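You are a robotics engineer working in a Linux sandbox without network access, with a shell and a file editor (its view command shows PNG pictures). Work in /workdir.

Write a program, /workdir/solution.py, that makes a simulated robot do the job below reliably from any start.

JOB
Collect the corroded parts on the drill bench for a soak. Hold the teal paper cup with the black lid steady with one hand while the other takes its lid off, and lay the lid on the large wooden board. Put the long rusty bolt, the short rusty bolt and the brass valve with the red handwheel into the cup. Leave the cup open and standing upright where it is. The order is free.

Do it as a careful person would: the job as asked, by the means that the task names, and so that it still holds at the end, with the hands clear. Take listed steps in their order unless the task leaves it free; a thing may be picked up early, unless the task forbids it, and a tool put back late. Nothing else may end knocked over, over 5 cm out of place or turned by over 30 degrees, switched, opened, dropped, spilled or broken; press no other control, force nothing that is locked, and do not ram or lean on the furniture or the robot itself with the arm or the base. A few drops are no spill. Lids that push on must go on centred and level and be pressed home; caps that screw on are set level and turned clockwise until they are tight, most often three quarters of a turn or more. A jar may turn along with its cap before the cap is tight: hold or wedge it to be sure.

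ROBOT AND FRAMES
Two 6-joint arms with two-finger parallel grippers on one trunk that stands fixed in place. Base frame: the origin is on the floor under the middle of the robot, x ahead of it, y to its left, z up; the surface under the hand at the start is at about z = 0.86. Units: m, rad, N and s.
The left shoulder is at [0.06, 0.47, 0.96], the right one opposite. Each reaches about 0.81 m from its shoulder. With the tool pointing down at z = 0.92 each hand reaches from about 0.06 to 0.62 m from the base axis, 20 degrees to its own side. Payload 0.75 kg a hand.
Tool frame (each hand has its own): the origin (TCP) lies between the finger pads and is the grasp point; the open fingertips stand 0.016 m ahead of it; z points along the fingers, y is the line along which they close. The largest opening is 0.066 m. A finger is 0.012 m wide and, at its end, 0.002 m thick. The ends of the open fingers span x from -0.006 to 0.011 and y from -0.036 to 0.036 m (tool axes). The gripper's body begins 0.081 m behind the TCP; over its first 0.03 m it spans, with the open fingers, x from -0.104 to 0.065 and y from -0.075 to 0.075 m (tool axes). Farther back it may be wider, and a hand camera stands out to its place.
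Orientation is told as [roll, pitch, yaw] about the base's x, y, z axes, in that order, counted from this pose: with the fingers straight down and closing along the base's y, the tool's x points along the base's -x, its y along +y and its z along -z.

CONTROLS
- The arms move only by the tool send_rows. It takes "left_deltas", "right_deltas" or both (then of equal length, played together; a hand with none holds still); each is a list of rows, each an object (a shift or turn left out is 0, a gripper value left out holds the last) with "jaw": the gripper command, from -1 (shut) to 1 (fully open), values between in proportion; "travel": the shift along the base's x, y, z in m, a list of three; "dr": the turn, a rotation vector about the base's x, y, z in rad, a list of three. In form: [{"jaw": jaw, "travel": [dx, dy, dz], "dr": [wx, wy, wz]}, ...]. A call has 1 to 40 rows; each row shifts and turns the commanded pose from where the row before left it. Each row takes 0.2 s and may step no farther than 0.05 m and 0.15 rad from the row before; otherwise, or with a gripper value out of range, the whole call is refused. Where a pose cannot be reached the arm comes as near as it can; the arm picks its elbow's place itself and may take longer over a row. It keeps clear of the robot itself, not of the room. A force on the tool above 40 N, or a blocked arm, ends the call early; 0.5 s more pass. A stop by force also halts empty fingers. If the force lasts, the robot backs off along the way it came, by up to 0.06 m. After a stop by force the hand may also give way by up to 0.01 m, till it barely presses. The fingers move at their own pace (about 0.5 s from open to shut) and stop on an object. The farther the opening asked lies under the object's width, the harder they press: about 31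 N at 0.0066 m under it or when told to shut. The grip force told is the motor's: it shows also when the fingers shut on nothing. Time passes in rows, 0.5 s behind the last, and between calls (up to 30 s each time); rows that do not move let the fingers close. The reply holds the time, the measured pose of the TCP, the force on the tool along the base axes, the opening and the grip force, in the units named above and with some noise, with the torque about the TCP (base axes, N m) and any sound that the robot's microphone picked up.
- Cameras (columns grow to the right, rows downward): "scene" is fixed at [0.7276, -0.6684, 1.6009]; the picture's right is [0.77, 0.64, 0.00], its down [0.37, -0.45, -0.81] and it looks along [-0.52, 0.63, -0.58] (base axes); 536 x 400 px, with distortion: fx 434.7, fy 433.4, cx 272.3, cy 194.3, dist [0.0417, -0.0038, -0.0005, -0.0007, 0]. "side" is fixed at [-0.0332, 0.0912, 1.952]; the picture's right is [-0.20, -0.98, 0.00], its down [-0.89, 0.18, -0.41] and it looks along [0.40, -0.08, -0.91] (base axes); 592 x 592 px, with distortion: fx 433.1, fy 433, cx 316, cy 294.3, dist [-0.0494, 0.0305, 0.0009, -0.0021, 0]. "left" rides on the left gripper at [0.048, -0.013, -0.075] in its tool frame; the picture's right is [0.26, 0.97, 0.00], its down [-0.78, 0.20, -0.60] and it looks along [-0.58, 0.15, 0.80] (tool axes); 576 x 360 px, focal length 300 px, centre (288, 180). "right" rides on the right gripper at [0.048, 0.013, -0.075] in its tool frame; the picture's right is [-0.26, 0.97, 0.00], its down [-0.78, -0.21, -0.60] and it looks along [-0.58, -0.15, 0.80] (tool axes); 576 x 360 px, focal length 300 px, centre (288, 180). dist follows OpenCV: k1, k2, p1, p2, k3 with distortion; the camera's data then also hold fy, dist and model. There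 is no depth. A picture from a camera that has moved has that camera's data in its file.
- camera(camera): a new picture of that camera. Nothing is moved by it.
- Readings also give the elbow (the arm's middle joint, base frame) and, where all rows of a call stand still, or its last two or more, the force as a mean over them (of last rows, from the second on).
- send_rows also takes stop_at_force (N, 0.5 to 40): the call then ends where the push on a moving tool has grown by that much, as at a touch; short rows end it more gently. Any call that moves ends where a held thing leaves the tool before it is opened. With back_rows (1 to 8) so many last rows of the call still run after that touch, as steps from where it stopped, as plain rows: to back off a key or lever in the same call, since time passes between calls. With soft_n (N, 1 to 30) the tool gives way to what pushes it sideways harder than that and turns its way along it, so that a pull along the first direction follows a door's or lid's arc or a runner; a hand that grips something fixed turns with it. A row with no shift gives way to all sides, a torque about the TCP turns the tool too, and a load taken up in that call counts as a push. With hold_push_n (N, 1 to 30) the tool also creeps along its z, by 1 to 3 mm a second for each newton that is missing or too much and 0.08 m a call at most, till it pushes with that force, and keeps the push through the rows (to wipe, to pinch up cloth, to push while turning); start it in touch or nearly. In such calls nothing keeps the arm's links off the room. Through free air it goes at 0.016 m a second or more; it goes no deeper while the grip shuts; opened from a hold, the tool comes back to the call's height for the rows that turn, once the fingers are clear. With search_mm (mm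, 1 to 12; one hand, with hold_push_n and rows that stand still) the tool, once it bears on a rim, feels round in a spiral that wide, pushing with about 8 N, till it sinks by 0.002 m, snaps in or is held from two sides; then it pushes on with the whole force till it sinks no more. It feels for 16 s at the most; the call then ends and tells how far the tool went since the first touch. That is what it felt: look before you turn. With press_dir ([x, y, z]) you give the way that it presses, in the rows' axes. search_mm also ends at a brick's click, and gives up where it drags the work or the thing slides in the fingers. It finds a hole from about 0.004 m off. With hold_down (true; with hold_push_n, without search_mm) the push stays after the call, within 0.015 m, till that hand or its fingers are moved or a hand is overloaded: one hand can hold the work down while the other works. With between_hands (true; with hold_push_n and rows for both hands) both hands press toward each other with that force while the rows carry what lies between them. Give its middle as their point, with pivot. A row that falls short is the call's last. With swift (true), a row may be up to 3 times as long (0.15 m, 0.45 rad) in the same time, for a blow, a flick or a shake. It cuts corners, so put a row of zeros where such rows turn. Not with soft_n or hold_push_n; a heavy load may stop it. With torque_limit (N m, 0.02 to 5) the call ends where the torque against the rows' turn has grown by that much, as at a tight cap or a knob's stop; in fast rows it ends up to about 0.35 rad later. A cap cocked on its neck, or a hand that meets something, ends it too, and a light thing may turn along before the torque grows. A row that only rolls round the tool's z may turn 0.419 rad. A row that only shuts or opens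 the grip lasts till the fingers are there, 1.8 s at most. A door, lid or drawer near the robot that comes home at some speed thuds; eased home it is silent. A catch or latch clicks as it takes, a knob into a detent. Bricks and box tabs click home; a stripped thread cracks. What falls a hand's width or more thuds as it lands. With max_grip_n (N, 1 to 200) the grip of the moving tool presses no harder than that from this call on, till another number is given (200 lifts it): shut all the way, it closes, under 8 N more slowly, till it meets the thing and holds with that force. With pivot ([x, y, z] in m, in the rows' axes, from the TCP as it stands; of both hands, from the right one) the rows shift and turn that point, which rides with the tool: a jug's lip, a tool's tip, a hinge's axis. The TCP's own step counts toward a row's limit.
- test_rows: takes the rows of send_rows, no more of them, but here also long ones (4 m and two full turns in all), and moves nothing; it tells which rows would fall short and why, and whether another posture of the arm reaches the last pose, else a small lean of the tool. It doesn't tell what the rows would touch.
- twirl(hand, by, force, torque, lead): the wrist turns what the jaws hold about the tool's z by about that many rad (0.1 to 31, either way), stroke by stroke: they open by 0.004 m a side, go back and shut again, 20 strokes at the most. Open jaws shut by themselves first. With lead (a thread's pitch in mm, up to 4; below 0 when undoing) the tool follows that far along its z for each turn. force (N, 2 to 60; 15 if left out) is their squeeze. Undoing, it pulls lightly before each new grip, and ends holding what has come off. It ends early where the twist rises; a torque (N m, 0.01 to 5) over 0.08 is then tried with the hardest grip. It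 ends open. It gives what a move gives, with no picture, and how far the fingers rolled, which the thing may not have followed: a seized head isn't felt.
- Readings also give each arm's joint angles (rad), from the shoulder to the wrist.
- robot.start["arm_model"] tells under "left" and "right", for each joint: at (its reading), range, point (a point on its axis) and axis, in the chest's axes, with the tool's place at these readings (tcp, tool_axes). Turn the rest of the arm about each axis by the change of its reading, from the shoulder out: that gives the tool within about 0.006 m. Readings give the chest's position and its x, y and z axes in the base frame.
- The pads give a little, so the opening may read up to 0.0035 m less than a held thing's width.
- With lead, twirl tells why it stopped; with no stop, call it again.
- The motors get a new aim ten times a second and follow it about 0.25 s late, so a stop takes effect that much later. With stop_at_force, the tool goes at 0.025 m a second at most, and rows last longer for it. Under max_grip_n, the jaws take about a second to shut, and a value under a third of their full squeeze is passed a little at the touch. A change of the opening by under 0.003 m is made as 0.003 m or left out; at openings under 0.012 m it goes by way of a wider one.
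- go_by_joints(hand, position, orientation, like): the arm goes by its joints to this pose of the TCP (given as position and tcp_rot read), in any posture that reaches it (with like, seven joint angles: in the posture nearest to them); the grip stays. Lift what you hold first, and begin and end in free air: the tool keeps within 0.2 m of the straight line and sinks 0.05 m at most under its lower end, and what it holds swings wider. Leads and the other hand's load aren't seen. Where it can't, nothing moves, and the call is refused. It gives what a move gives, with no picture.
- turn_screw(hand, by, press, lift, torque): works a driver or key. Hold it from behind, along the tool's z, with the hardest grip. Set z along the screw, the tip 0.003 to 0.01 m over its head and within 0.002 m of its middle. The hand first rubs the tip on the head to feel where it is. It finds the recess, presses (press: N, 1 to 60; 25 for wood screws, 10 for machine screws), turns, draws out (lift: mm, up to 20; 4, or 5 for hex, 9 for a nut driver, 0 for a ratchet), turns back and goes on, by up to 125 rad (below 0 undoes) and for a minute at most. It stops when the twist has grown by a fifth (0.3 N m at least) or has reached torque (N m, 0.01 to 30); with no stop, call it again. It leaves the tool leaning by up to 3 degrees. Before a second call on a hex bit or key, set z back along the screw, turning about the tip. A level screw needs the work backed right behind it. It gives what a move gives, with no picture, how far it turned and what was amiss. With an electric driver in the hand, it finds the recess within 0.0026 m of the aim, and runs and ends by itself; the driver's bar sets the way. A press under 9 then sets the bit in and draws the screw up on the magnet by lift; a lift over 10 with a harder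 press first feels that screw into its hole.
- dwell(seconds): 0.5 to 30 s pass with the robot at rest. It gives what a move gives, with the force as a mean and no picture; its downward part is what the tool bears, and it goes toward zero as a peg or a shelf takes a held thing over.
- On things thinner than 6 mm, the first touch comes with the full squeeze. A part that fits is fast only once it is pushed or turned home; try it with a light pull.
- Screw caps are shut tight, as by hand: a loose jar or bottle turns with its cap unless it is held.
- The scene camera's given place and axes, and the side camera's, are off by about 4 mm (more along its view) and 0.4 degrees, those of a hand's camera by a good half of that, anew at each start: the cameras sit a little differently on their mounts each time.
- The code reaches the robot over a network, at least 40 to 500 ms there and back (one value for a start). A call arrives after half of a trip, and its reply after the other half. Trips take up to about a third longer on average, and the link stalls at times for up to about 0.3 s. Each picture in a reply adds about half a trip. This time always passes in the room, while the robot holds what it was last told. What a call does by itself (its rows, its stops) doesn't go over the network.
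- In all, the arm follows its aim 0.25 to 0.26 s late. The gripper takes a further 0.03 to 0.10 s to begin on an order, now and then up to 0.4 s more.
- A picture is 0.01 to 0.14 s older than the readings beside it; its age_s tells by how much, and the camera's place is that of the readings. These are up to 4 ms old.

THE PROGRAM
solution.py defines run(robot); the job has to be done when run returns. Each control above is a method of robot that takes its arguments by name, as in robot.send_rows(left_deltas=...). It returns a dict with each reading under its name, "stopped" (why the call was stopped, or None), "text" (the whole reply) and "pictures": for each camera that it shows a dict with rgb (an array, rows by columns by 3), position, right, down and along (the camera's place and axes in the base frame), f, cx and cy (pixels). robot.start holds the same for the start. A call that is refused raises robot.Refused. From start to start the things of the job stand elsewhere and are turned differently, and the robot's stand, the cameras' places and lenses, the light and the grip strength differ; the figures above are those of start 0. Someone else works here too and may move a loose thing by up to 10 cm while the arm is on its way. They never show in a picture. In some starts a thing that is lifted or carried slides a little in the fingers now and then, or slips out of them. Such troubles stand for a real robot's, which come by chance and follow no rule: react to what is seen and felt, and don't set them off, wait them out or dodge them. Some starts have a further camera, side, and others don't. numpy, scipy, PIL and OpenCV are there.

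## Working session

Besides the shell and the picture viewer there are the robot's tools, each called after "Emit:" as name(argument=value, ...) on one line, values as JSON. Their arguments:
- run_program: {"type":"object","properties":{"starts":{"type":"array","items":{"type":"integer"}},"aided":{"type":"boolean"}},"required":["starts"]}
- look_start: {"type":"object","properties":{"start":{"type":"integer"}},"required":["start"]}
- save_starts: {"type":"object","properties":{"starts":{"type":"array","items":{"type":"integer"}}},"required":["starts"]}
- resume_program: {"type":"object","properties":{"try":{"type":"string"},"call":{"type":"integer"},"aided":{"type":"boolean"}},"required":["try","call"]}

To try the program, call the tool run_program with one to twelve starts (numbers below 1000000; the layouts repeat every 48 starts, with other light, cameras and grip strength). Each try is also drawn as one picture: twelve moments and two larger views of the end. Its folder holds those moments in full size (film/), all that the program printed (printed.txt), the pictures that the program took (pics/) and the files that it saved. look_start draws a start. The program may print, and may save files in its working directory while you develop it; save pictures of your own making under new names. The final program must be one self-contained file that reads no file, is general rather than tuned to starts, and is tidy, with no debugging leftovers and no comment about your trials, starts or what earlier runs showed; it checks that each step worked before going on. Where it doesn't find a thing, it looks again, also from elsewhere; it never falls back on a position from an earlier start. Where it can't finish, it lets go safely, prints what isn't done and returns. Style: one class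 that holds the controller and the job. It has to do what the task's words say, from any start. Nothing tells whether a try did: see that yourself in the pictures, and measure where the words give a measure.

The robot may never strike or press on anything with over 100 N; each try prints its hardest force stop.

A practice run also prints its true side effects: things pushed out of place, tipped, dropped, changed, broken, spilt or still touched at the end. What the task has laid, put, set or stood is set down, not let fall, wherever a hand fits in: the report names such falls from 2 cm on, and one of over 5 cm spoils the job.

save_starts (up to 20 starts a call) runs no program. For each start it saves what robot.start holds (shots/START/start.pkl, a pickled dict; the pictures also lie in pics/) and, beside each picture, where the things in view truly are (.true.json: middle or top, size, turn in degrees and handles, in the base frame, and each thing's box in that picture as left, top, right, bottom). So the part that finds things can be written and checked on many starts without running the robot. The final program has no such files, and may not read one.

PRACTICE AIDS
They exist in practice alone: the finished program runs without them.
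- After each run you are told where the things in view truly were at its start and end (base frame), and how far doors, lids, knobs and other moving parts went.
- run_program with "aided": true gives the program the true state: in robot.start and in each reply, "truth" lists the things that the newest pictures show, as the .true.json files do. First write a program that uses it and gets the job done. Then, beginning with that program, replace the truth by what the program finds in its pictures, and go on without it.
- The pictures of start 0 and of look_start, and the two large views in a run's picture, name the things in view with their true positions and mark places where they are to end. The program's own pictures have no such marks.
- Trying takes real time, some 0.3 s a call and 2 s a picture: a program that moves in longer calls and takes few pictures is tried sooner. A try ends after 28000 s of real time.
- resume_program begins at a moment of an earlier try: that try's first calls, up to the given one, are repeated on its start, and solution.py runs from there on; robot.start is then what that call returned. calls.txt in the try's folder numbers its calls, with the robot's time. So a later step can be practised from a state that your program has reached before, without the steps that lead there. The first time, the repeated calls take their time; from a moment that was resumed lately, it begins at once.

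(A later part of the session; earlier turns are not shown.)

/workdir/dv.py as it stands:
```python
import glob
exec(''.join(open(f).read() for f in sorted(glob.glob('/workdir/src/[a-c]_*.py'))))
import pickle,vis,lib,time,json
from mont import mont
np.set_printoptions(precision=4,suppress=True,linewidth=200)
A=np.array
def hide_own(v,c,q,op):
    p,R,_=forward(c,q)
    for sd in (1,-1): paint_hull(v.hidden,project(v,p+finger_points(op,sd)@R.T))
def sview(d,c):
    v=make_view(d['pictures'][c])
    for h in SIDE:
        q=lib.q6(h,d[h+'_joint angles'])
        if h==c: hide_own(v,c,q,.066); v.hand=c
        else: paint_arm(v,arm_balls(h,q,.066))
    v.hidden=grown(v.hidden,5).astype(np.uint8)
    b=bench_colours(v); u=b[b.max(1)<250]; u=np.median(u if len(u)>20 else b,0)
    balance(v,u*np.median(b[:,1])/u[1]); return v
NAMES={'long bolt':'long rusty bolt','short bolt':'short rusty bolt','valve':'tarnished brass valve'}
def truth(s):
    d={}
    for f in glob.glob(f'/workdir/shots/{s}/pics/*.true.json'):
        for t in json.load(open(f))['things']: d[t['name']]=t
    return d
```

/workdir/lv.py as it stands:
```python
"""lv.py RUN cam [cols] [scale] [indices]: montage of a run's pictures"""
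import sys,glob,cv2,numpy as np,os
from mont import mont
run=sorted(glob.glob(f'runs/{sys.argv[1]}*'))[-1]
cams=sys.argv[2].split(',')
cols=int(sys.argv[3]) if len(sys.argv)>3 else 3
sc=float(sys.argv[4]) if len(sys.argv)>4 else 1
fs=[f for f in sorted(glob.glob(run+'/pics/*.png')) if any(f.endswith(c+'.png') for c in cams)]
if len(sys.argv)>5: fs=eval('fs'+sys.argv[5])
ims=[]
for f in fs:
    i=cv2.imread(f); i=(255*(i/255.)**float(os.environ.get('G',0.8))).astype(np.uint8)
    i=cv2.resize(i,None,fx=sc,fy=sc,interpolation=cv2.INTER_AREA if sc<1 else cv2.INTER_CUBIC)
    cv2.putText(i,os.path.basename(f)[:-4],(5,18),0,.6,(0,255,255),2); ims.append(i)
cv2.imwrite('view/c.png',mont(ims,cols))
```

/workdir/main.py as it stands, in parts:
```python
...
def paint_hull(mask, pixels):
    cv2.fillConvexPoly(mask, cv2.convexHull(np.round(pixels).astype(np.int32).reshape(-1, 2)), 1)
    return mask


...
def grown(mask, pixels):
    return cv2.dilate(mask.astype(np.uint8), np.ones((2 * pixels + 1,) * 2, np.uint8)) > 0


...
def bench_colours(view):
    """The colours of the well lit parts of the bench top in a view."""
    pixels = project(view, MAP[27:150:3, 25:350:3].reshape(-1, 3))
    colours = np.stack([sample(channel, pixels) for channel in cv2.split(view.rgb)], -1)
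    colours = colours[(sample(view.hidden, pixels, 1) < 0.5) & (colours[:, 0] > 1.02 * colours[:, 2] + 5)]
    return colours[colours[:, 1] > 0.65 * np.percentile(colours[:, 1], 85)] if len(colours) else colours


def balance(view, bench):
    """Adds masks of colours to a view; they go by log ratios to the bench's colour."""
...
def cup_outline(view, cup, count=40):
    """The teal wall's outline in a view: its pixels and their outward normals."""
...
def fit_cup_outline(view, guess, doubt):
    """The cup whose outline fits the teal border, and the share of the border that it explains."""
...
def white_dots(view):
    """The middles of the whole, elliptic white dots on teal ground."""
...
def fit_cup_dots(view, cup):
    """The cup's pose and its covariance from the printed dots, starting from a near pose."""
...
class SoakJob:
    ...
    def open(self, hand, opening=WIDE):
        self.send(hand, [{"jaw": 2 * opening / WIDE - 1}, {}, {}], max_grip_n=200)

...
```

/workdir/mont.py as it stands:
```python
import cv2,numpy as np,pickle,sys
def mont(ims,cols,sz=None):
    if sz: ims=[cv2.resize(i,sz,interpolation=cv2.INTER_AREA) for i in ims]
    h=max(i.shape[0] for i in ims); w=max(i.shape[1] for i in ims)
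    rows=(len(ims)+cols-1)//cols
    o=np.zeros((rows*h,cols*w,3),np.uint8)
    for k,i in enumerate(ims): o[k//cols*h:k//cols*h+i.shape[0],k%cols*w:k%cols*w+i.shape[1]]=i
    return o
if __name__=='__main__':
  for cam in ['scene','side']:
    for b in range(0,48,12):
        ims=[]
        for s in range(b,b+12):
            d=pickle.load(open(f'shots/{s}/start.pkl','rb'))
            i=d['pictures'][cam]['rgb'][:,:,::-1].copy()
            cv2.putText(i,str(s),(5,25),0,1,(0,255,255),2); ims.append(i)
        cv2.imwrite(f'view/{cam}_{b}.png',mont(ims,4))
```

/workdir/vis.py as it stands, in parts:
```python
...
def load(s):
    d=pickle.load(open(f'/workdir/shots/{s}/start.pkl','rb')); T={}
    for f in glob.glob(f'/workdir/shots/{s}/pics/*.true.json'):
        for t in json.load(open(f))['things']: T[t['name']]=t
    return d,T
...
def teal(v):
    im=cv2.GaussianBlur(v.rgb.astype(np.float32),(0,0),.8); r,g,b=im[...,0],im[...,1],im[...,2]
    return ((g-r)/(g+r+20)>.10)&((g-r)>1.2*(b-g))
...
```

View /workdir/start0/pics/000_scene.png

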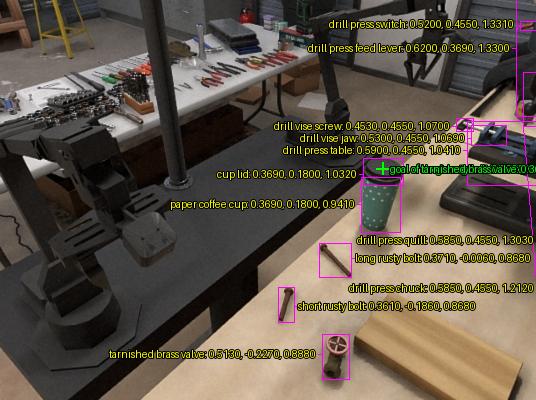

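```bash
cd /workdir && for r in 018 019 020 021 022 023 024; do echo == $r; ls runs/${r}_start2 | tr '\n' ' '; echo; cat runs/${r}_start2/log.txt 2>/dev/null | head -32 | cut -c1-190; done
```

```text
== 018
calls.txt film film.png log.txt pics printed.txt solution.py 
 53    72 sight right True False [336,56,940] [0.4 0.5] cup[338,57,941]y3t0
 61    82 dip 15 r 0.045 roll 1.6 by 0.30 err [0,0,2] r [327,-1,1035] F [2. 2. 3.] op 0.04 0.1 cup[338,56,941]y3t0 lid[338,56,1032]y3t0
 64    87 closed r [328,0,1035] F [-3. -5.  1.] op 0.0 11.4 cup[339,58,942]y3t2 lid[340,60,1033]y3t2
 68    92 sight right True False [338,57,940] [1.4 1.8] cup[339,58,942]y3t2
 72    98 dip 15 r 0.043 roll 1.6 by 0.30 err [0,1,0] r [330,5,1034] F [-3. -4.  2.] op 0.04 0.1 cup[339,57,942]y3t2 lid[341,59,1033]y3t2
 75   105 closed r [331,6,1037] F [-2. -6.  2.] op 0.0228 4.5 cup[340,59,942]y3t3 lid[342,63,1033]y3t3
 79   110 sight right True False [338,57,940] [1.7 2.5] cup[340,59,942]y3t2
 84   117 dip 15 r 0.041 roll 1.6 by 0.30 err [0,0,0] r [331,8,1035] F [-2. -3.  4.] op 0.0399 0.6 cup[340,59,942]y3t3 lid[341,62,1033]y3t3
 89   126 closed r [336,8,1038] F [ -4. -10.   1.] op 0.0096 4.3 cup[344,61,943]y4t4 lid[347,67,1033]y5t4
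 94   134 sight right True False [339,59,940] [1.7 3.3] cup[341,59,942]y3t3
100   143 dip 25 r 0.044 roll -1.6 by 0.30 err [0,1,0] r [332,11,1038] F [-1. -4.  4.] op 0.0396 0.2 cup[340,58,942]y3t3 lid[343,62,1033]y3t3
103   150 closed r [336,11,1042] F [-0. -4.  4.] op 0.0199 4.4 cup[342,60,943]y3t4 lid[346,65,1033]y4t4
107   155 sight right True False [340,59,940] [2.1 3.2] cup[341,59,943]y3t3
112   162 dip 25 r 0.042 roll -1.6 by 0.30 err [0,0,0] r [334,12,1038] F [-3. -4.  2.] op 0.0398 0.0 cup[341,59,942]y3t3 lid[344,62,1033]y3t3
115   166 closed r [334,9,1043] F [ 3.  3. -0.] op 0.0179 7.3 cup[342,60,943]y3t4 lid[345,64,1033]y4t4
121   175 sight right True False [339,57,941] [2.2 2.7] cup[341,59,943]y3t3
128   185 dip 5 r 0.043 roll 1.6 by 0.00 err [-1,0,-1] r [314,9,1034] F [7. 6. 0.] op 0.0399 0.2 cup[340,58,943]y2t3 lid[344,62,1033]y3t3
129   189 NOTE send_rows None ['heard: pop']
131   190 closed r [315,8,1037] F [ 4.  7. -6.] op 0.0 9.5 cup[341,59,943]y2t4 lid[350,67,1031]y10t4
135   194 sight right True False [338,57,942] [2.4 2.9] cup[340,59,943]y2t4
141   202 dip 5 r 0.041 roll 1.6 by 0.00 err [0,-1,0] r [316,11,1035] F [ 4.  7. -6.] op 0.04 0.2 cup[340,59,943]y2t4 lid[350,67,1031]y10t3
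144   207 closed r [317,11,1036] F [-4. -8.  3.] op 0.0 13.2 cup[341,60,943]y2t4 lid[351,70,1031]y10t4
147   211  r [292,-32,1035] F [-3. -6.  7.] op 0.04 0.0 cup[337,49,944]y-1t6 lid[342,46,1033]y6t6
== 019
calls.txt film film.png log.txt pics printed.txt solution.py 
 54    73 sight right True False [337,56,940] [0.  1.3] cup[338,57,941]y3t0
 61    83 dip 25 r 0.043 roll -1.6 by 0.30 err [0,0,0] r [327,6,1036] F [2. 2. 3.] op 0.04 0.0 cup[338,56,941]y3t0 lid[338,56,1032]y3t0
 64    91 closed r [331,7,1041] F [-2. -3.  4.] op 0.0179 9.2 cup[340,59,942]y3t2 lid[341,62,1033]y3t2
 66    92 lift r [330,7,1041] F [-2. -3.  4.] op 0.0178 8.2 cup[340,59,942]y3t2 lid[341,62,1033]y3t2
 68    94 lift r [329,7,1042] F [-2. -3.  4.] op 0.0178 9.0 cup[339,59,942]y3t2 lid[340,62,1033]y3t2
 70    96 lift r [329,6,1043] F [-2. -3.  4.] op 0.0178 8.5 cup[339,58,943]y3t2 lid[340,62,1033]y3t2
 71    98 NOTE send_rows stopped in row 3 (right hand): the held thing left the tool; the commanded pose is now the measured one ['heard: pop', 'stopped in row 3 (right hand): the held thing
 72    98 lift r [329,6,1055] F [-2. -3.  4.] op 0.0004 0.0 cup[339,58,942]y3t2 lid[343,62,1031]y6t2
 74   100 lift r [330,7,1067] F [-2. -3.  4.] op 0.0004 0.0 cup[339,58,942]y3t2 lid[344,62,1031]y6t2
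 76   103 lift r [330,7,1116] F [-2. -3.  4.] op 0.0004 0.0 cup[339,58,942]y3t2 lid[344,62,1031]y6t2
 78   106 carry r [327,-91,1128] F [-2. -3.  4.] op 0.0004 0.0 cup[339,58,942]y3t2 lid[344,62,1031]y6t2
 79   106  r [327,-91,1128] F [-2. -3.  4.] op 0.0004 0.0 cup[339,58,942]y3t2 lid[344,62,1031]y6t2
== 020
calls.txt film film.png log.txt pics printed.txt solution.py 
 54    73 sight right False  [334,57,940] [-0.  -0.1] cup[338,57,941]y3t0
 61    82 dip 15 r 0.021 roll 0.0 by 0.30 err [3,-2,1] r [331,19,1039] F [-1. -2.  0.] op 0.066 0.0 cup[341,61,942]y3t3 lid[343,65,1033]y3t3
 64    85 closed r [330,19,1038] F [ 7. -3.  9.] op 0.0658 9.2 cup[341,61,942]y3t3 lid[343,65,1033]y3t3
 65    89 NOTE send_rows stopped in row 9 (right hand): the held thing left the tool; the commanded pose is now the measured one ['stopped in row 9 (right hand): the held thing left the tool
 66    89 lift r [329,17,1054] F [ 7. -3.  9.] op 0.0453 2.5 cup[340,60,942]y2t3 lid[341,64,1033]y1t3
 68    91 lift r [329,17,1082] F [ 7. -3.  9.] op 0.0128 0.1 cup[340,60,942]y2t2 lid[342,63,1033]y1t2
 69   100 dwell r [329,17,1085] F [ 3.  4. -6.] op 0.0 24.2 cup[340,59,942]y2t2 lid[342,63,1033]y1t2
 70   109 dwell r [329,17,1088] F [ 4.  5. -4.] op 0.0 24.1 cup[340,59,942]y2t2 lid[342,62,1033]y1t2
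 71   118 dwell r [328,17,1090] F [ 3.  3. -3.] op 0.0 24.0 cup[340,59,942]y2t2 lid[342,62,1033]y1t2
 73   120 carry r [325,-82,1101] F [ 3.  3. -3.] op 0.0 23.8 cup[340,59,942]y2t2 lid[341,62,1033]y1t2
 74   120  r [325,-82,1101] F [ 3.  3. -3.] op 0.0 23.8 cup[340,59,942]y2t2 lid[341,62,1033]y1t2
== 021
calls.txt film film.png log.txt pics printed.txt solution.py 
 53    74 sight right True False [336,55,940] [0.2 0.3] cup[338,57,941]y3t0
 59    81 dip 5 r 0.041 roll 1.6 by 0.00 err [0,0,-1] r [311,6,1031] F [2. 2. 3.] op 0.0341 0.2 cup[339,57,942]y3t1 lid[339,59,1032]y3t1
 61    83 near r [311,7,1034] F [2. 2. 3.] op 0.0341 0.5 cup[339,57,942]y3t1 lid[339,59,1032]y3t1
 62    84 lift r [311,7,1039] F [2. 2. 3.] op 0.034 0.0 cup[339,58,942]y3t1 lid[340,59,1033]y3t1
 63    86 lift r [311,7,1040] F [2. 2. 3.] op 0.0341 0.1 cup[339,58,942]y3t1 lid[340,60,1033]y3t1
 64    87 lift r [311,7,1044] F [2. 2. 3.] op 0.034 0.1 cup[339,58,942]y3t1 lid[340,60,1033]y3t1
 65    88 lift r [311,8,1045] F [2. 2. 3.] op 0.0341 0.1 cup[339,58,942]y3t2 lid[340,60,1033]y3t2
 66    89 lift r [311,7,1045] F [2. 2. 3.] op 0.0342 0.4 cup[339,58,942]y3t2 lid[340,60,1033]y3t2
 67    90 lift r [311,7,1046] F [2. 2. 3.] op 0.0344 1.1 cup[339,58,942]y3t2 lid[340,60,1033]y3t2
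 68    91 NOTE send_rows None ['heard: pop']
 68    91 lift r [311,8,1056] F [2. 2. 3.] op 0.034 0.0 cup[339,57,942]y3t1 lid[341,61,1037]y3t9
 72    96 closed r [310,8,1058] F [ 1.  4. -9.] op 0.0001 0.0 cup[339,57,942]y3t1 lid[342,62,1031]y2t1
 74   100 drag r [299,-15,1081] F [ 1.  4. -9.] op 0.0001 0.1 cup[339,57,942]y3t1 lid[342,61,1031]y2t1
 75   100  r [299,-15,1081] F [ 1.  4. -9.] op 0.0001 0.1 cup[339,57,942]y3t1 lid[342,61,1031]y2t1
== 022
calls.txt film film.png log.txt pics printed.txt solution.py 
 53    74 sight right True False [336,55,940] [0.2 0.3] cup[338,57,941]y3t0
 60    82 dip 5 r 0.041 roll 1.6 by 0.00 err [0,0,0] r [311,6,1032] F [2. 2. 3.] op 0.0341 0.3 cup[339,57,941]y3t1 lid[340,58,1032]y3t1
 62    84 near r [311,6,1034] F [2. 2. 3.] op 0.0341 0.3 cup[339,57,942]y3t1 lid[340,58,1032]y3t1
 63    86 lift r [312,7,1037] F [2. 2. 3.] op 0.0341 0.6 cup[339,58,942]y3t1 lid[340,59,1033]y3t1
 64    87 lift r [312,6,1041] F [2. 2. 3.] op 0.034 0.1 cup[339,58,942]y3t1 lid[340,59,1033]y3t1
 65    88 lift r [312,7,1043] F [2. 2. 3.] op 0.0341 0.8 cup[339,58,942]y3t2 lid[340,60,1033]y3t2
 66    89 lift r [312,6,1045] F [2. 2. 3.] op 0.0341 0.2 cup[339,58,942]y3t1 lid[340,60,1033]y3t1
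 67    90 lift r [312,6,1045] F [2. 2. 3.] op 0.0343 0.1 cup[339,58,942]y3t1 lid[340,59,1033]y3t2
 68    91 lift r [312,6,1045] F [2. 2. 3.] op 0.0344 1.2 cup[339,57,942]y3t1 lid[341,60,1033]y3t2
 69    92 NOTE send_rows None ['heard: pop']
 69    92 lift r [313,7,1056] F [2. 2. 3.] op 0.034 0.0 cup[339,57,942]y3t1 lid[341,61,1038]y3t10
 70    93 drag r [313,6,1059] F [2. 2. 3.] op 0.034 0.1 cup[339,57,942]y3t1 lid[341,61,1038]y3t12
 72    94 drag r [312,4,1063] F [2. 2. 3.] op 0.034 0.0 cup[339,57,942]y3t1 lid[341,61,1040]y3t15
 73    96 drag r [310,1,1061] F [2. 2. 3.] op 0.034 0.0 cup[339,57,942]y3t1 lid[341,58,1034]y3t1
 74    97 drag r [309,-1,1063] F [2. 2. 3.] op 0.034 0.0 cup[339,57,942]y3t1 lid[341,58,1034]y3t1
 76    98 drag r [308,-4,1061] F [2. 2. 3.] op 0.034 0.0 cup[339,57,942]y3t1 lid[341,58,1034]y3t1
 77    99 drag r [306,-7,1061] F [2. 2. 3.] op 0.034 0.0 cup[339,57,942]y3t1 lid[341,58,1034]y3t1
 78   100 drag r [305,-10,1063] F [2. 2. 3.] op 0.034 0.1 cup[339,57,942]y3t1 lid[341,58,1034]y3t1
 80   102 drag r [304,-12,1063] F [2. 2. 3.] op 0.034 0.1 cup[339,57,942]y3t1 lid[341,58,1034]y3t1
 81   103 drag r [302,-15,1064] F [2. 2. 3.] op 0.034 0.0 cup[339,57,942]y3t1 lid[341,58,1034]y3t1
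 82   104 drag r [301,-17,1064] F [2. 2. 3.] op 0.034 0.0 cup[339,57,942]y3t1 lid[341,58,1034]y3t1
 84   104  r [301,-17,1064] F [2. 2. 3.] op 0.034 0.0 cup[339,57,942]y3t1 lid[341,57,1034]y3t1
== 023
calls.txt film film.png log.txt pics printed.txt solution.py 
 54    73 sight right True False [336,56,941] [0.1 0.6] cup[338,57,941]y3t0
 58    80 dip 12 r 0.041 roll -1.6 by -0.15 err [0,0,0] r [305,14,1034] F [2. 2. 3.] op 0.034 0.5 cup[339,58,942]y3t1 lid[341,60,1033]y3t1
 59    82 near r [303,15,1037] F [2. 2. 3.] op 0.0341 0.4 cup[340,58,942]y3t1 lid[341,59,1033]y3t1
 60    83 lift r [303,15,1040] F [2. 2. 3.] op 0.034 0.1 cup[340,58,942]y3t1 lid[341,59,1033]y3t1
 61    84 lift r [303,15,1044] F [2. 2. 3.] op 0.0341 0.1 cup[340,58,942]y3t1 lid[341,60,1033]y3t1
 62    85 lift r [304,16,1046] F [2. 2. 3.] op 0.0341 0.2 cup[340,58,942]y3t2 lid[341,60,1033]y3t2
 63    86 lift r [304,16,1047] F [2. 2. 3.] op 0.0342 0.8 cup[340,58,942]y3t2 lid[341,60,1033]y3t2
 64    87 lift r [303,17,1047] F [2. 2. 3.] op 0.0344 1.1 cup[340,58,942]y3t2 lid[341,60,1033]y3t2
 65    88 NOTE send_rows None ['heard: pop']
 65    88 lift r [304,16,1056] F [2. 2. 3.] op 0.034 0.1 cup[340,58,942]y3t2 lid[342,61,1037]y3t9
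 67    90 scoop 0.033 err [-1,1,1] r [309,22,1052] F [2. 2. 3.] op 0.034 0.0 cup[340,58,942]y3t2 lid[346,65,1034]y4t8
 69    92 scoop 0.025 err [-1,0,-1] r [314,28,1049] F [2. 2. 3.] op 0.034 0.0 cup[340,57,942]y3t2 lid[347,67,1034]y4t7
 71    95 scoop 0.015 err [0,-1,1] r [321,35,1052] F [2. 2. 3.] op 0.034 0.0 cup[340,58,942]y3t2 lid[351,70,1034]y6t9
 73    97 scoop 0.005 err [0,1,3] r [327,45,1054] F [2. 2. 3.] op 0.0337 0.0 cup[341,59,942]y3t3 lid[355,75,1035]y6t13
 75    99 scoop -0.005 err [0,0,5] r [333,52,1056] F [2. 2. 3.] op 0.0333 0.0 cup[344,63,943]y3t6 lid[364,83,1035]y9t18
 78   103 closed r [334,53,1048] F [-4. -9.  1.] op 0.0155 8.6 cup[343,61,943]y3t5 lid[368,86,1038]y10t12
 81   107 lift r [337,53,1083] F [-4. -9.  1.] op 0.0155 8.1 cup[343,61,943]y3t5 lid[370,86,1072]y10t13
 82   123 dwell r [335,54,1091] F [ 2.  6. -4.] op 0.0155 8.3 cup[342,60,943]y2t5 lid[369,87,1080]y10t12
 83   123  r [335,54,1091] F [ 2.  6. -4.] op 0.0155 8.3 cup[342,60,943]y2t5 lid[369,87,1080]y10t12
== 024
calls.txt film film.png lid.pkl log.txt pics printed.txt solution.py 
 53    72 sight right True False [336,55,940] [0.2 0.2] cup[338,57,941]y3t0
 58    80 pressed r [320,5,1046] F [ 0.  2. -7.] op 0.056 0.1 cup[339,57,941]y3t0 lid[339,57,1032]y3t0
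 59    82 pry r [319,5,1047] F [ 1.  1. -9.] op 0.0481 0.4 cup[339,57,941]y3t1 lid[339,58,1032]y3t1
 60    83 pry r [321,5,1048] F [ 5.  3. -7.] op 0.0441 0.2 cup[339,57,942]y3t1 lid[340,59,1032]y3t1
 61    84 pry r [320,5,1048] F [ 0. -0. -8.] op 0.0401 0.0 cup[339,57,942]y3t1 lid[340,59,1033]y3t1
 62    86 NOTE send_rows None ['heard: pop']
 62    86 pry r [320,5,1049] F [-0.  2. -7.] op 0.0362 0.0 cup[339,57,942]y3t1 lid[341,59,1033]y3t4
 63    88 scoop r [324,8,1052] F [ -7. -12.  -0.] op 0.0362 0.0 cup[340,57,944]y3t2 lid[343,63,1035]y4t5
 65    91 scoop r [328,27,1053] F [ -8. -13.   0.] op 0.0361 0.0 cup[340,59,943]y3t3 lid[348,69,1035]y8t9
 68    95 closed r [328,28,1052] F [-2. -7.  1.] op 0.0154 8.5 cup[339,59,943]y3t3 lid[351,71,1041]y10t14
 69    98 lifted r [326,17,1083] F [ 1.  0. -9.] op 0.0154 8.1 cup[339,59,943]y3t3 lid[349,61,1071]y10t14
 69    98 take True
 73   104 lid down r [570,-224,941] F [ 2. -1.  5.] op 0.0154 8.3 cup[339,58,942]y3t3 lid[608,-200,923]y-22t27
 75   106 open r [570,-223,940] F [-2. -1.  3.] op 0.0254 0.1 cup[339,58,942]y3t3 lid[608,-201,917]y-25t26
 76   107 open r [570,-223,940] F [-0. -1.  5.] op 0.0404 0.0 cup[339,58,942]y3t3 lid[606,-202,914]y-23t21
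 77   109 open r [569,-222,939] F [-5.  1.  4.] op 0.0554 0.1 cup[339,58,942]y3t2 lid[604,-203,909]y-23t15
 78   110 open r [569,-222,938] F [-2.  0.  5.] op 0.066 0.0 cup[339,58,942]y3t2 lid[603,-204,907]y-22t12
 79   113 away r [545,-248,943] F [15.  5. -7.] op 0.066 0.1 cup[339,58,942]y3t2 lid[605,-206,898]y-17t0
 81   116 away r [546,-249,1003] F [ 1.  0. -9.] op 0.066 0.0 cup[339,58,942]y3t2 lid[605,-206,898]y-17t0
 82   116 lay True
 82   116 SNAP lid 82
 86   124 grip long bolt {'hand': 'right', 'end': 0, 'roll': 0, 'tilt': 0.25, 'lean': 0, 'cost': np.float64(0.3681494895961114)}
 92   132 closed [-1,0,1] r [321,-101,878] F [ 3.  8. 14.] op 0.0109 31.2 cup[339,57,942]y2t2 long bolt[327,-135,868]y96t2
 95   136 lifted r [310,-95,967] F [  1.   2. -11.] op 0.0109 30.7 cup[340,57,942]y2t2 long bolt[316,-127,956]y96t2
 96   136 pick [-0.9689 -0.      0.2474]
101   144 above r [335,48,1128] F [-10. -12.  -4.] op 0.0109 30.9 cup[340,56,942]y2t2 long bolt[340,61,1092]y90t88
104   149 in [1,-1,-1] r [336,46,1035] F [0. 3. 5.] op 0.0109 31.2 cup[340,56,942]y2t1 long bolt[342,58,999]y88t87
107   153 away r [324,1,1077] F [ 9. 12. -4.] op 0.0289 0.1 cup[339,56,941]y2t1 long bolt[342,56,920]y17t90
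108   153 put True
112   161 grip short bolt {'hand': 'right', 'end': 0, 'roll': 0, 'tilt': 0.25, 'lean': 0, 'cost': np.float64(0.5789229170650858)}
119   170 closed [-1,0,0] r [413,-61,878] F [-5. -4.  8.] op 0.0108 31.3 cup[339,56,941]y2t1 short bolt[433,-69,868]y150t3
122   175 lifted r [381,-64,964] F [ 2.  0. -9.] op 0.0108 31.0 cup[339,56,941]y2t1 short bolt[400,-72,953]y150t3
```

```bash
cd /workdir && cat runs/026_start0/log.txt | tail -32 | cut -c1-200; python lv.py 026_start3 right 3 0.8 '[-8:]'; python - <<'E'
import json
d=json.load(open('/workdir/shots/0/pics/000_scene.true.json'))
for t in d['things']:
    if 'cup' in t['name']: print(t)
E
```

```text
 42    60   <look_at([355,-174]) view from 40 
 44    62    notice right w0.076 s:[0,0]-1d f0.95m0.03b0.09c0.84
 44    62   <look_at([508,-228]) view from 42 
 46    64    notice right w0.076 s:[-1,1]-1d f0.90m0.05b0.08c0.76 v:[0,-2]-2d f0.87m0.07b0.38c0.85
 46    64   <look_at([508,-228]) view from 44 
 46    64  <survey(['long bolt', 'short bolt', 'valve']) True from 35 
 48    67    notice right w0.076
 48    67   <look_at([652,-104,860],0.36) view from 46 
 48    67  <find_board() True from 46 cup[369,180,941]y-114t0 lid[369,180,1032]y-114t0
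 48    67 <prepare() True from 0 cup[369,180,941]y-114t0 lid[369,180,1032]y-114t0
 48    67 drill [600,450,0,600,450,0] [0.59, 0.455, 1.041]
 53    74  sight left True False [371,179,941] [-0. -0.] cup[369,180,941]y-114t0
 55    76  sight left True False [371,179,941] [-0.1 -0. ] cup[369,180,941]y-114t0
 59    84  closed l [363,188,888] F [-5.  6.  1.] op 0.0608 8.1 cup[371,178,941]y-113t0 lid[372,178,1032]y-113t0
 59    84 <hold_cup() True from 48 cup[371,178,941]y-113t0 lid[372,178,1032]y-113t0
 63    89   sight right True False [375,178,940] [0.1 0.2] cup[372,178,941]y-113t0
 73   102   NOTE send_rows None ['heard: pop']
 74   104   NOTE send_rows None ['heard: snap']
 78   113   closed r [382,144,1048] F [  1. -11.   4.] op 0.0 7.4 cup[382,188,944]y-105t7 lid[386,199,1033]y-104t8
 79   116  <take_lid(0) False from 59 cup[375,180,943]y-108t5 lid[378,188,1033]y-106t5
 83   120   sight right True False [379,181,941] [1.1 4.9] cup[375,180,943]y-108t5
 91   132   NOTE send_rows None ['heard: pop']
 95   141   closed r [378,164,1062] F [-5. -9.  2.] op 0.0 0.1 cup[376,180,944]y-108t6 lid[437,343,889]y-61t30
 96   143  <take_lid(0.002) False from 79 cup[376,180,944]y-108t6 lid[437,343,889]y-61t30
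100   148   sight right True False [380,180,942] [2.  5.3] cup[376,180,944]y-108t5
112   169   closed r [378,164,1063] F [ -9. -13.  -1.] op 0.0 0.0 cup[374,181,944]y-109t7 lid[437,343,889]y-61t30
113   172  <take_lid(0.003) False from 96 cup[375,181,944]y-109t7 lid[437,343,889]y-61t30
117   176   sight right True False [379,181,942] [1.1 6.8] cup[375,181,944]y-109t6
129   197   closed r [375,169,1064] F [-1. -3.  2.] op 0.0 24.3 cup[376,182,944]y-108t7 lid[437,343,889]y-61t30
130   199  <take_lid(0.004) False from 113 cup[376,182,944]y-108t7 lid[437,343,889]y-61t30
130   199 <open_cup() False from 59 cup[376,182,944]y-108t7 lid[437,343,889]y-61t30
130   199 END ['long bolt', 'short bolt', 'valve'] cpu18 cup[376,182,944]y-108t7 lid[437,343,889]y-61t30 long bolt[371,-6,868]y-19t3 short bolt[361,-186,868]y-65t4 valve[513,-227,888]y-69t0
{'name': 'paper coffee cup', 'centre': [0.369, 0.18, 0.941], 'size': [0.09, 0.088, 0.162], 'yaw': -114.0, 'tilt': 0, 'foot_top_z': [0.86, 1.022], 'box': [361, 177, 400, 232]}
{'name': 'cup lid', 'centre': [0.369, 0.18, 1.032], 'size': [0.092, 0.092, 0.016], 'yaw': -114.0, 'tilt': 0, 'foot_top_z': [1.024, 1.04], 'box': [363, 158, 403, 185]}
```

View /workdir/view/c.png

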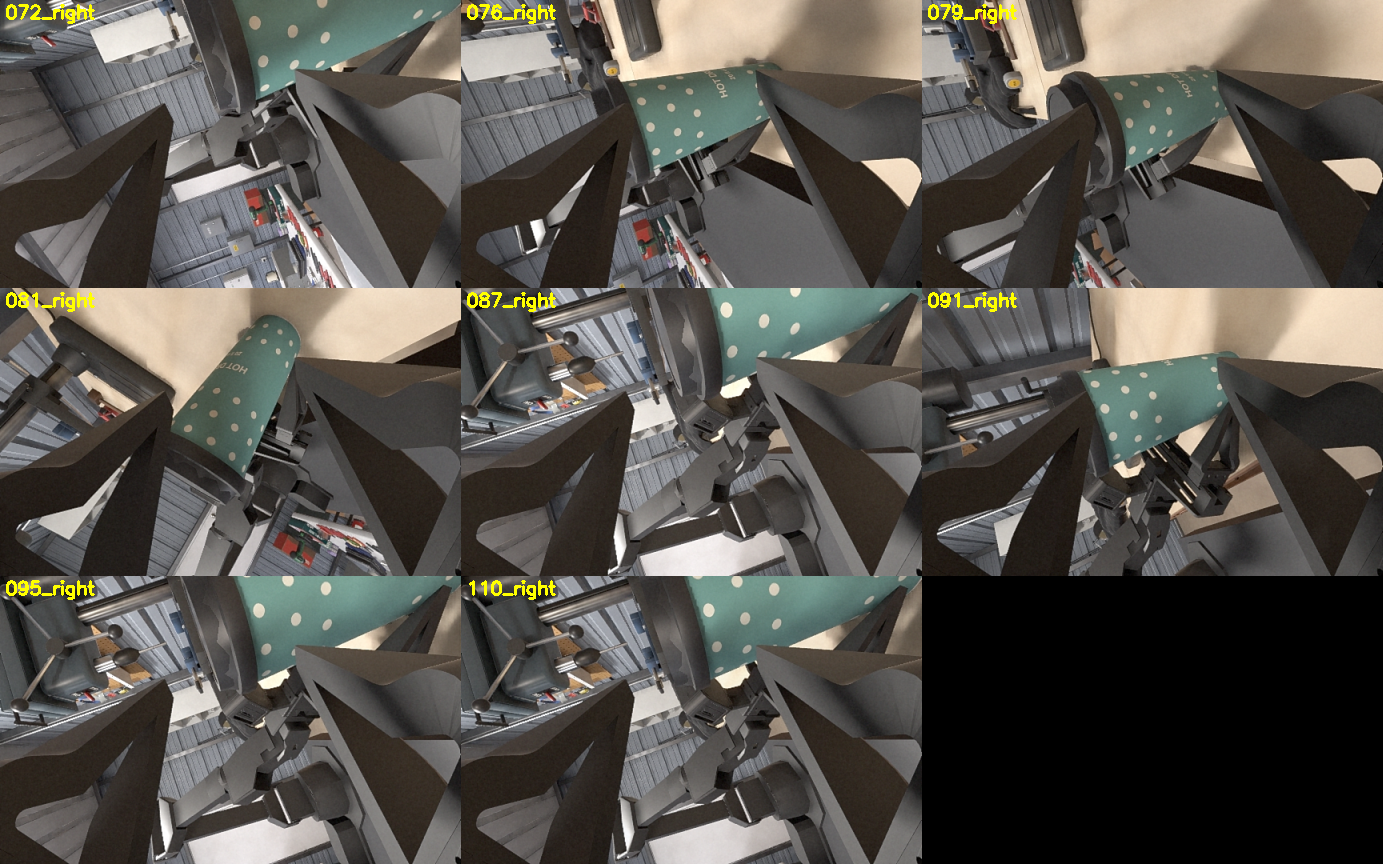

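```bash
cd /workdir && python -c "import mujoco" 2>&1; cat > t20.py <<'E'
from dv import *
import sys
run=sys.argv[1]
vs=pickle.load(open(f'runs/{run}/views.pkl','rb')); cols=pickle.load(open(f'runs/{run}/colours.pkl','rb'))
ims=[]
for d in vs:
    if d['camera']!='right' or d['n']<int(sys.argv[2]): continue
    v=SimpleNamespace(**d); v.rgb=v.rgb.astype(np.float32)
    b=bench_colours(v); bench=np.median(cols['right'],0)
    balance(v,bench*(np.median(b[:,1])/bench[1] if len(b)>100 else 1))
    t=v.truth['cup']; cup=A([t['centre'][0]-.004,t['centre'][1]+.002,CUP_FOOT,0,0])
    rough,share=fit_cup_outline(v,cup,[.03,.03,.03,.08,.08])
    dots=white_dots(v)
    fit=rough is not None and fit_cup_dots(v,rough)
    fit2=fit_cup_dots(v,cup)
    print(v.n,len(b),'rough',rough,round(share,2),len(dots),'fit',fit and (fit[0],np.sqrt(np.diag(fit[1]))),'direct',fit2 and fit2[0])
    im=v.rgb.astype(np.uint8).copy(); im[v.teal]=(im[v.teal]*.5+A([0,127,0])).astype(np.uint8)
    for p in dots: cv2.circle(im,tuple(int(x) for x in p),2,(255,0,0),-1)
    if rough is not None:
        for p in cup_outline(v,rough)[0]: cv2.circle(im,tuple(int(x) for x in p),1,(255,255,0),-1)
    ims.append(im[...,::-1])
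cv2.imwrite('view/c.png',mont(ims[:9],3))
E
python t20.py 026_start3 54
```

```text
57 4 rough None 0.0 9 fit False direct [0.3243 0.0349 0.862  0.0021 0.0109]
61 328 rough [0.3176 0.0345 0.8606 0.0073 0.0166] 0.88 11 fit (array([ 0.3252,  0.0346,  0.8609, -0.0016,  0.0323]), array([0.0005, 0.0008, 0.0006, 0.0029, 0.0086])) direct [ 0.3252  0.0346  0.8609 -0.0016  0.032 ]
63 323 rough None 0.0 12 fit False direct [ 0.3235  0.0377  0.8554 -0.007   0.0389]
65 451 rough [ 0.3219  0.0422  0.8559  0.0085 -0.0143] 0.8 18 fit None direct None
70 273 rough [ 0.3234  0.0332  0.8613  0.0004 -0.0006] 1.0 6 fit (array([0.3244, 0.0344, 0.8619, 0.0019, 0.004 ]), array([0.0003, 0.0004, 0.0004, 0.0026, 0.0035])) direct [0.3244 0.0344 0.8619 0.0019 0.004 ]
74 386 rough [ 0.3218  0.034   0.8613  0.0115 -0.0012] 0.81 13 fit (array([0.3249, 0.035 , 0.8611, 0.008 , 0.012 ]), array([0.0005, 0.0006, 0.0003, 0.0041, 0.0054])) direct [0.3249 0.035  0.8611 0.008  0.012 ]
77 26 rough [ 0.3243  0.0338  0.8615  0.0012 -0.0013] 1.0 6 fit (array([0.3248, 0.0334, 0.8614, 0.0111, 0.0107]), array([0.0003, 0.0005, 0.0005, 0.0035, 0.0044])) direct [0.3248 0.0334 0.8614 0.0111 0.0107]
90 37 rough [0.3277 0.0329 0.8657 0.0115 0.009 ] 1.0 8 fit (array([0.3252, 0.0335, 0.8631, 0.0375, 0.0558]), array([0.0003, 0.0005, 0.0004, 0.0032, 0.0046])) direct None
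```

View /workdir/view/c.png

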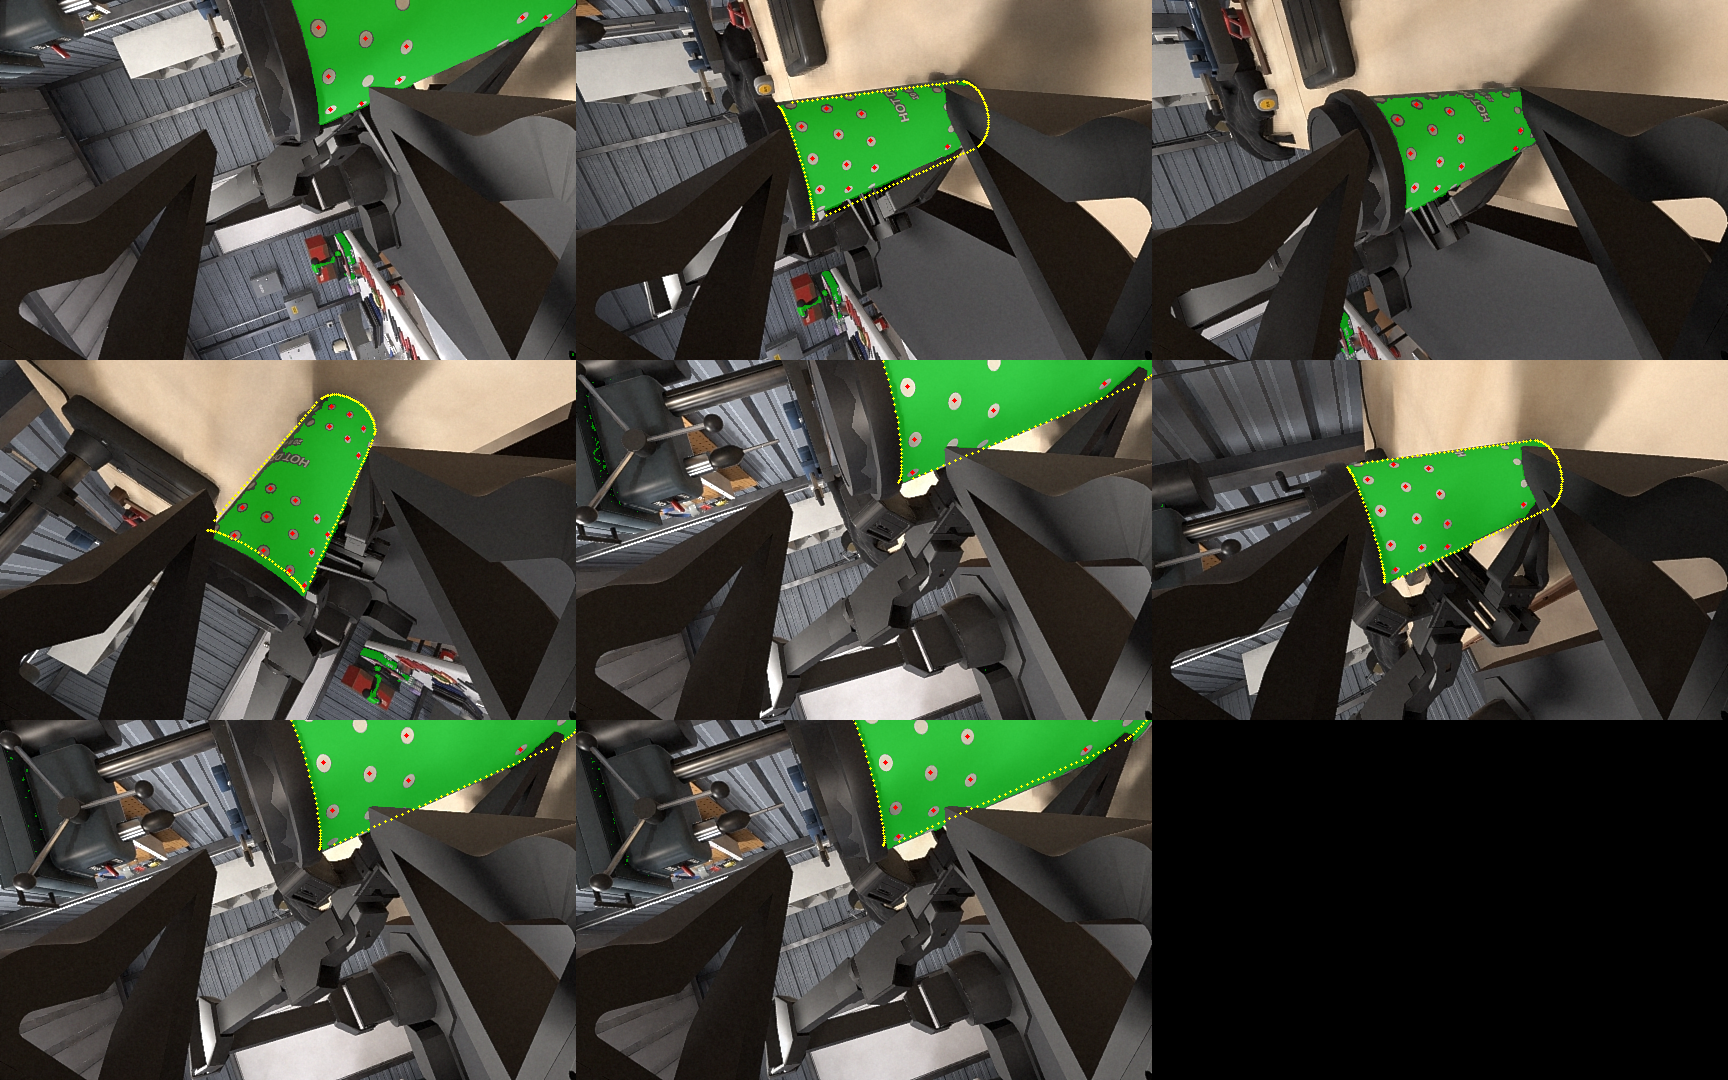

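```bash
cd /workdir && cat > t21.py <<'E'
from dv import *
import sys
for run in ['026_start3','026_start0','024_start2','025_start3']:
  try: vs=pickle.load(open(f'runs/{run}/views.pkl','rb')); cols=pickle.load(open(f'runs/{run}/colours.pkl','rb'))
  except Exception as e: print(run,e); continue
  print(run,{k:np.median(c,0) for k,c in cols.items()})
  for d in vs:
    if d['camera'] not in SIDE: continue
    v=SimpleNamespace(**d); v.rgb=v.rgb.astype(np.float32)
    b=bench_colours(v); bench=np.median(cols[v.camera],0)
    balance(v,bench*(np.median(b[:,1])/bench[1] if len(b)>100 else 1))
    t=v.truth['cup']; cup=A([t['centre'][0],t['centre'][1],CUP_FOOT,0,0])
    m=paint_hull(np.zeros_like(v.hidden),cup_outline(v,cup)[0])>0
    m=m&grown(v.teal,3)&(v.red<-.1)
    if m.sum()<1500: continue
    print(v.camera[0],v.n,m.sum(),'red',np.percentile(v.red[m],[10,50,90]).round(2),'blue',np.percentile(v.blue[m],[10,50,90]).round(2),'light',np.percentile(v.light[m],[10,50]).round(2),'teal',v.teal[m].mean().round(2))
E
python t21.py
```

```text
026_start3 {'scene': array([194.4993, 167.5744, 138.0387], dtype=float32), 'side': array([201.4811, 175.6533, 145.6484], dtype=float32), 'left': array([199.6433, 171.6548, 142.7064], dtype=float32), 'right': array([220.743 , 192.2614, 161.782 ], dtype=float32)}
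r 0 2782 red [-0.44 -0.4  -0.21] blue [0.02 0.05 0.07] light [-0.7 -0.6] teal 0.85
l 5 8530 red [-0.53 -0.48 -0.25] blue [0.05 0.1  0.13] light [-0.88 -0.51] teal 0.89
l 10 20447 red [-0.52 -0.5  -0.39] blue [0.09 0.12 0.13] light [-0.66 -0.54] teal 0.94
l 14 12384 red [-0.53 -0.44 -0.24] blue [-0.    0.08  0.13] light [-1.08 -0.82] teal 0.89
l 16 15092 red [-0.54 -0.45 -0.3 ] blue [0.01 0.1  0.14] light [-1.13 -0.92] teal 0.92
r 23 13916 red [-0.46 -0.42 -0.23] blue [-0.01  0.05  0.08] light [-0.97 -0.64] teal 0.88
r 28 17696 red [-0.49 -0.46 -0.31] blue [0.06 0.09 0.13] light [-0.61 -0.49] teal 0.92
r 32 11910 red [-0.44 -0.37 -0.22] blue [-0.03  0.03  0.08] light [-1.   -0.85] teal 0.86
r 34 15089 red [-0.47 -0.4  -0.27] blue [0.   0.05 0.1 ] light [-0.88 -0.79] teal 0.91
r 41 3668 red [-0.42 -0.34 -0.17] blue [-0.05 -0.01  0.05] light [-0.99 -0.79] teal 0.77
l 47 32860 red [-0.52 -0.5  -0.39] blue [0.09 0.13 0.15] light [-0.62 -0.49] teal 0.94
l 49 35357 red [-0.51 -0.49 -0.38] blue [0.08 0.13 0.15] light [-0.6  -0.42] teal 0.95
r 57 17192 red [-0.47 -0.41 -0.32] blue [0.   0.07 0.1 ] light [-0.84 -0.65] teal 0.95
r 61 14550 red [-0.47 -0.41 -0.23] blue [-0.01  0.06  0.09] light [-1.03 -0.64] teal 0.87
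r 63 11576 red [-0.45 -0.38 -0.21] blue [-0.03  0.04  0.09] light [-1.01 -0.83] teal 0.85
r 65 15402 red [-0.46 -0.38 -0.25] blue [-0.03  0.04  0.08] light [-1.06 -0.87] teal 0.89
r 70 16490 red [-0.5  -0.48 -0.4 ] blue [0.07 0.1  0.13] light [0.72 1.02] teal 0.94
r 74 15753 red [-0.48 -0.45 -0.26] blue [0.05 0.08 0.11] light [-0.91 -0.59] teal 0.9
r 77 17979 red [-0.48 -0.46 -0.4 ] blue [0.07 0.09 0.12] light [-0.74 -0.47] teal 0.95
r 90 18460 red [-0.48 -0.46 -0.4 ] blue [0.07 0.09 0.13] light [-0.78 -0.51] teal 0.95
026_start0 {'scene': array([200.9765, 176.7101, 148.5855], dtype=float32), 'side': array([195.8838, 171.9537, 139.5585], dtype=float32), 'left': array([197.4563, 175.2204, 144.3585], dtype=float32), 'right': array([192.1209, 168.8023, 143.084 ], dtype=float32)}
l 0 1692 red [-0.48 -0.45 -0.34] blue [0.06 0.1  0.12] light [-0.78 -0.62] teal 0.94
l 3 9577 red [-0.51 -0.43 -0.23] blue [0.04 0.1  0.14] light [-1.01 -0.7 ] teal 0.88
l 7 18369 red [-0.49 -0.47 -0.25] blue [0.09 0.11 0.13] light [-0.7  -0.57] teal 0.9
l 12 12861 red [-0.51 -0.44 -0.24] blue [0.04 0.1  0.14] light [-0.97 -0.69] teal 0.89
l 16 9396 red [-0.5  -0.44 -0.21] blue [0.09 0.13 0.15] light [-0.97 -0.77] teal 0.85
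r 24 12593 red [-0.47 -0.43 -0.29] blue [0.02 0.06 0.08] light [-0.77 -0.54] teal 0.91
r 29 13455 red [-0.48 -0.45 -0.26] blue [0.05 0.07 0.1 ] light [-0.71 -0.57] teal 0.9
r 33 9447 red [-0.5  -0.45 -0.23] blue [0.05 0.09 0.12] light [-0.89 -0.71] teal 0.88
r 35 18697 red [-0.49 -0.46 -0.27] blue [0.05 0.08 0.12] light [-0.73 -0.55] teal 0.91
r 40 8791 red [-0.44 -0.39 -0.25] blue [-0.01  0.03  0.08] light [-0.91 -0.85] teal 0.89
r 42 3324 red [-0.42 -0.39 -0.28] blue [-0.    0.03  0.07] light [-1.08 -0.86] teal 0.91
l 53 33754 red [-0.5  -0.47 -0.28] blue [0.09 0.13 0.15] light [-0.72 -0.55] teal 0.91
l 55 36986 red [-0.49 -0.45 -0.28] blue [0.09 0.13 0.16] light [-0.68 -0.52] teal 0.91
r 63 22557 red [-0.49 -0.45 -0.29] blue [0.03 0.08 0.1 ] light [-0.97 -0.57] teal 0.92
r 83 24015 red [-0.49 -0.46 -0.3 ] blue [0.03 0.08 0.1 ] light [-0.93 -0.53] teal 0.92
r 100 23536 red [-0.49 -0.46 -0.31] blue [0.04 0.08 0.11] light [-0.86 -0.54] teal 0.93
r 117 23034 red [-0.5  -0.46 -0.32] blue [0.05 0.08 0.1 ] light [-0.82 -0.54] teal 0.93
024_start2 [Errno 2] No such file or directory: 'runs/024_start2/views.pkl'
025_start3 {'scene': array([193.516 , 166.182 , 136.4291], dtype=float32), 'side': array([199.5555, 173.7796, 143.7409], dtype=float32), 'left': array([207.7327, 179.4064, 148.7709], dtype=float32), 'right': array([224.0923, 191.2997, 157.3285], dtype=float32)}
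r 0 2836 red [-0.46 -0.42 -0.21] blue [0.04 0.07 0.09] light [-0.7 -0.6] teal 0.85
l 5 8435 red [-0.53 -0.48 -0.24] blue [0.05 0.11 0.14] light [-0.88 -0.51] teal 0.89
l 10 20330 red [-0.52 -0.49 -0.39] blue [0.09 0.12 0.13] light [-0.67 -0.54] teal 0.94
l 14 12220 red [-0.52 -0.44 -0.24] blue [0.   0.08 0.13] light [-1.09 -0.83] teal 0.89
l 16 14887 red [-0.53 -0.44 -0.3 ] blue [0.01 0.1  0.15] light [-1.13 -0.94] teal 0.92
r 23 13853 red [-0.48 -0.43 -0.24] blue [0.01 0.07 0.1 ] light [-0.97 -0.65] teal 0.88
r 28 17768 red [-0.51 -0.48 -0.31] blue [0.09 0.12 0.15] light [-0.61 -0.5 ] teal 0.92
r 32 11878 red [-0.46 -0.39 -0.21] blue [-0.01  0.06  0.1 ] light [-1.   -0.85] teal 0.86
r 34 15099 red [-0.48 -0.42 -0.26] blue [0.02 0.07 0.12] light [-0.88 -0.79] teal 0.9
r 41 3738 red [-0.43 -0.35 -0.18] blue [-0.03  0.01  0.07] light [-0.99 -0.78] teal 0.78
```

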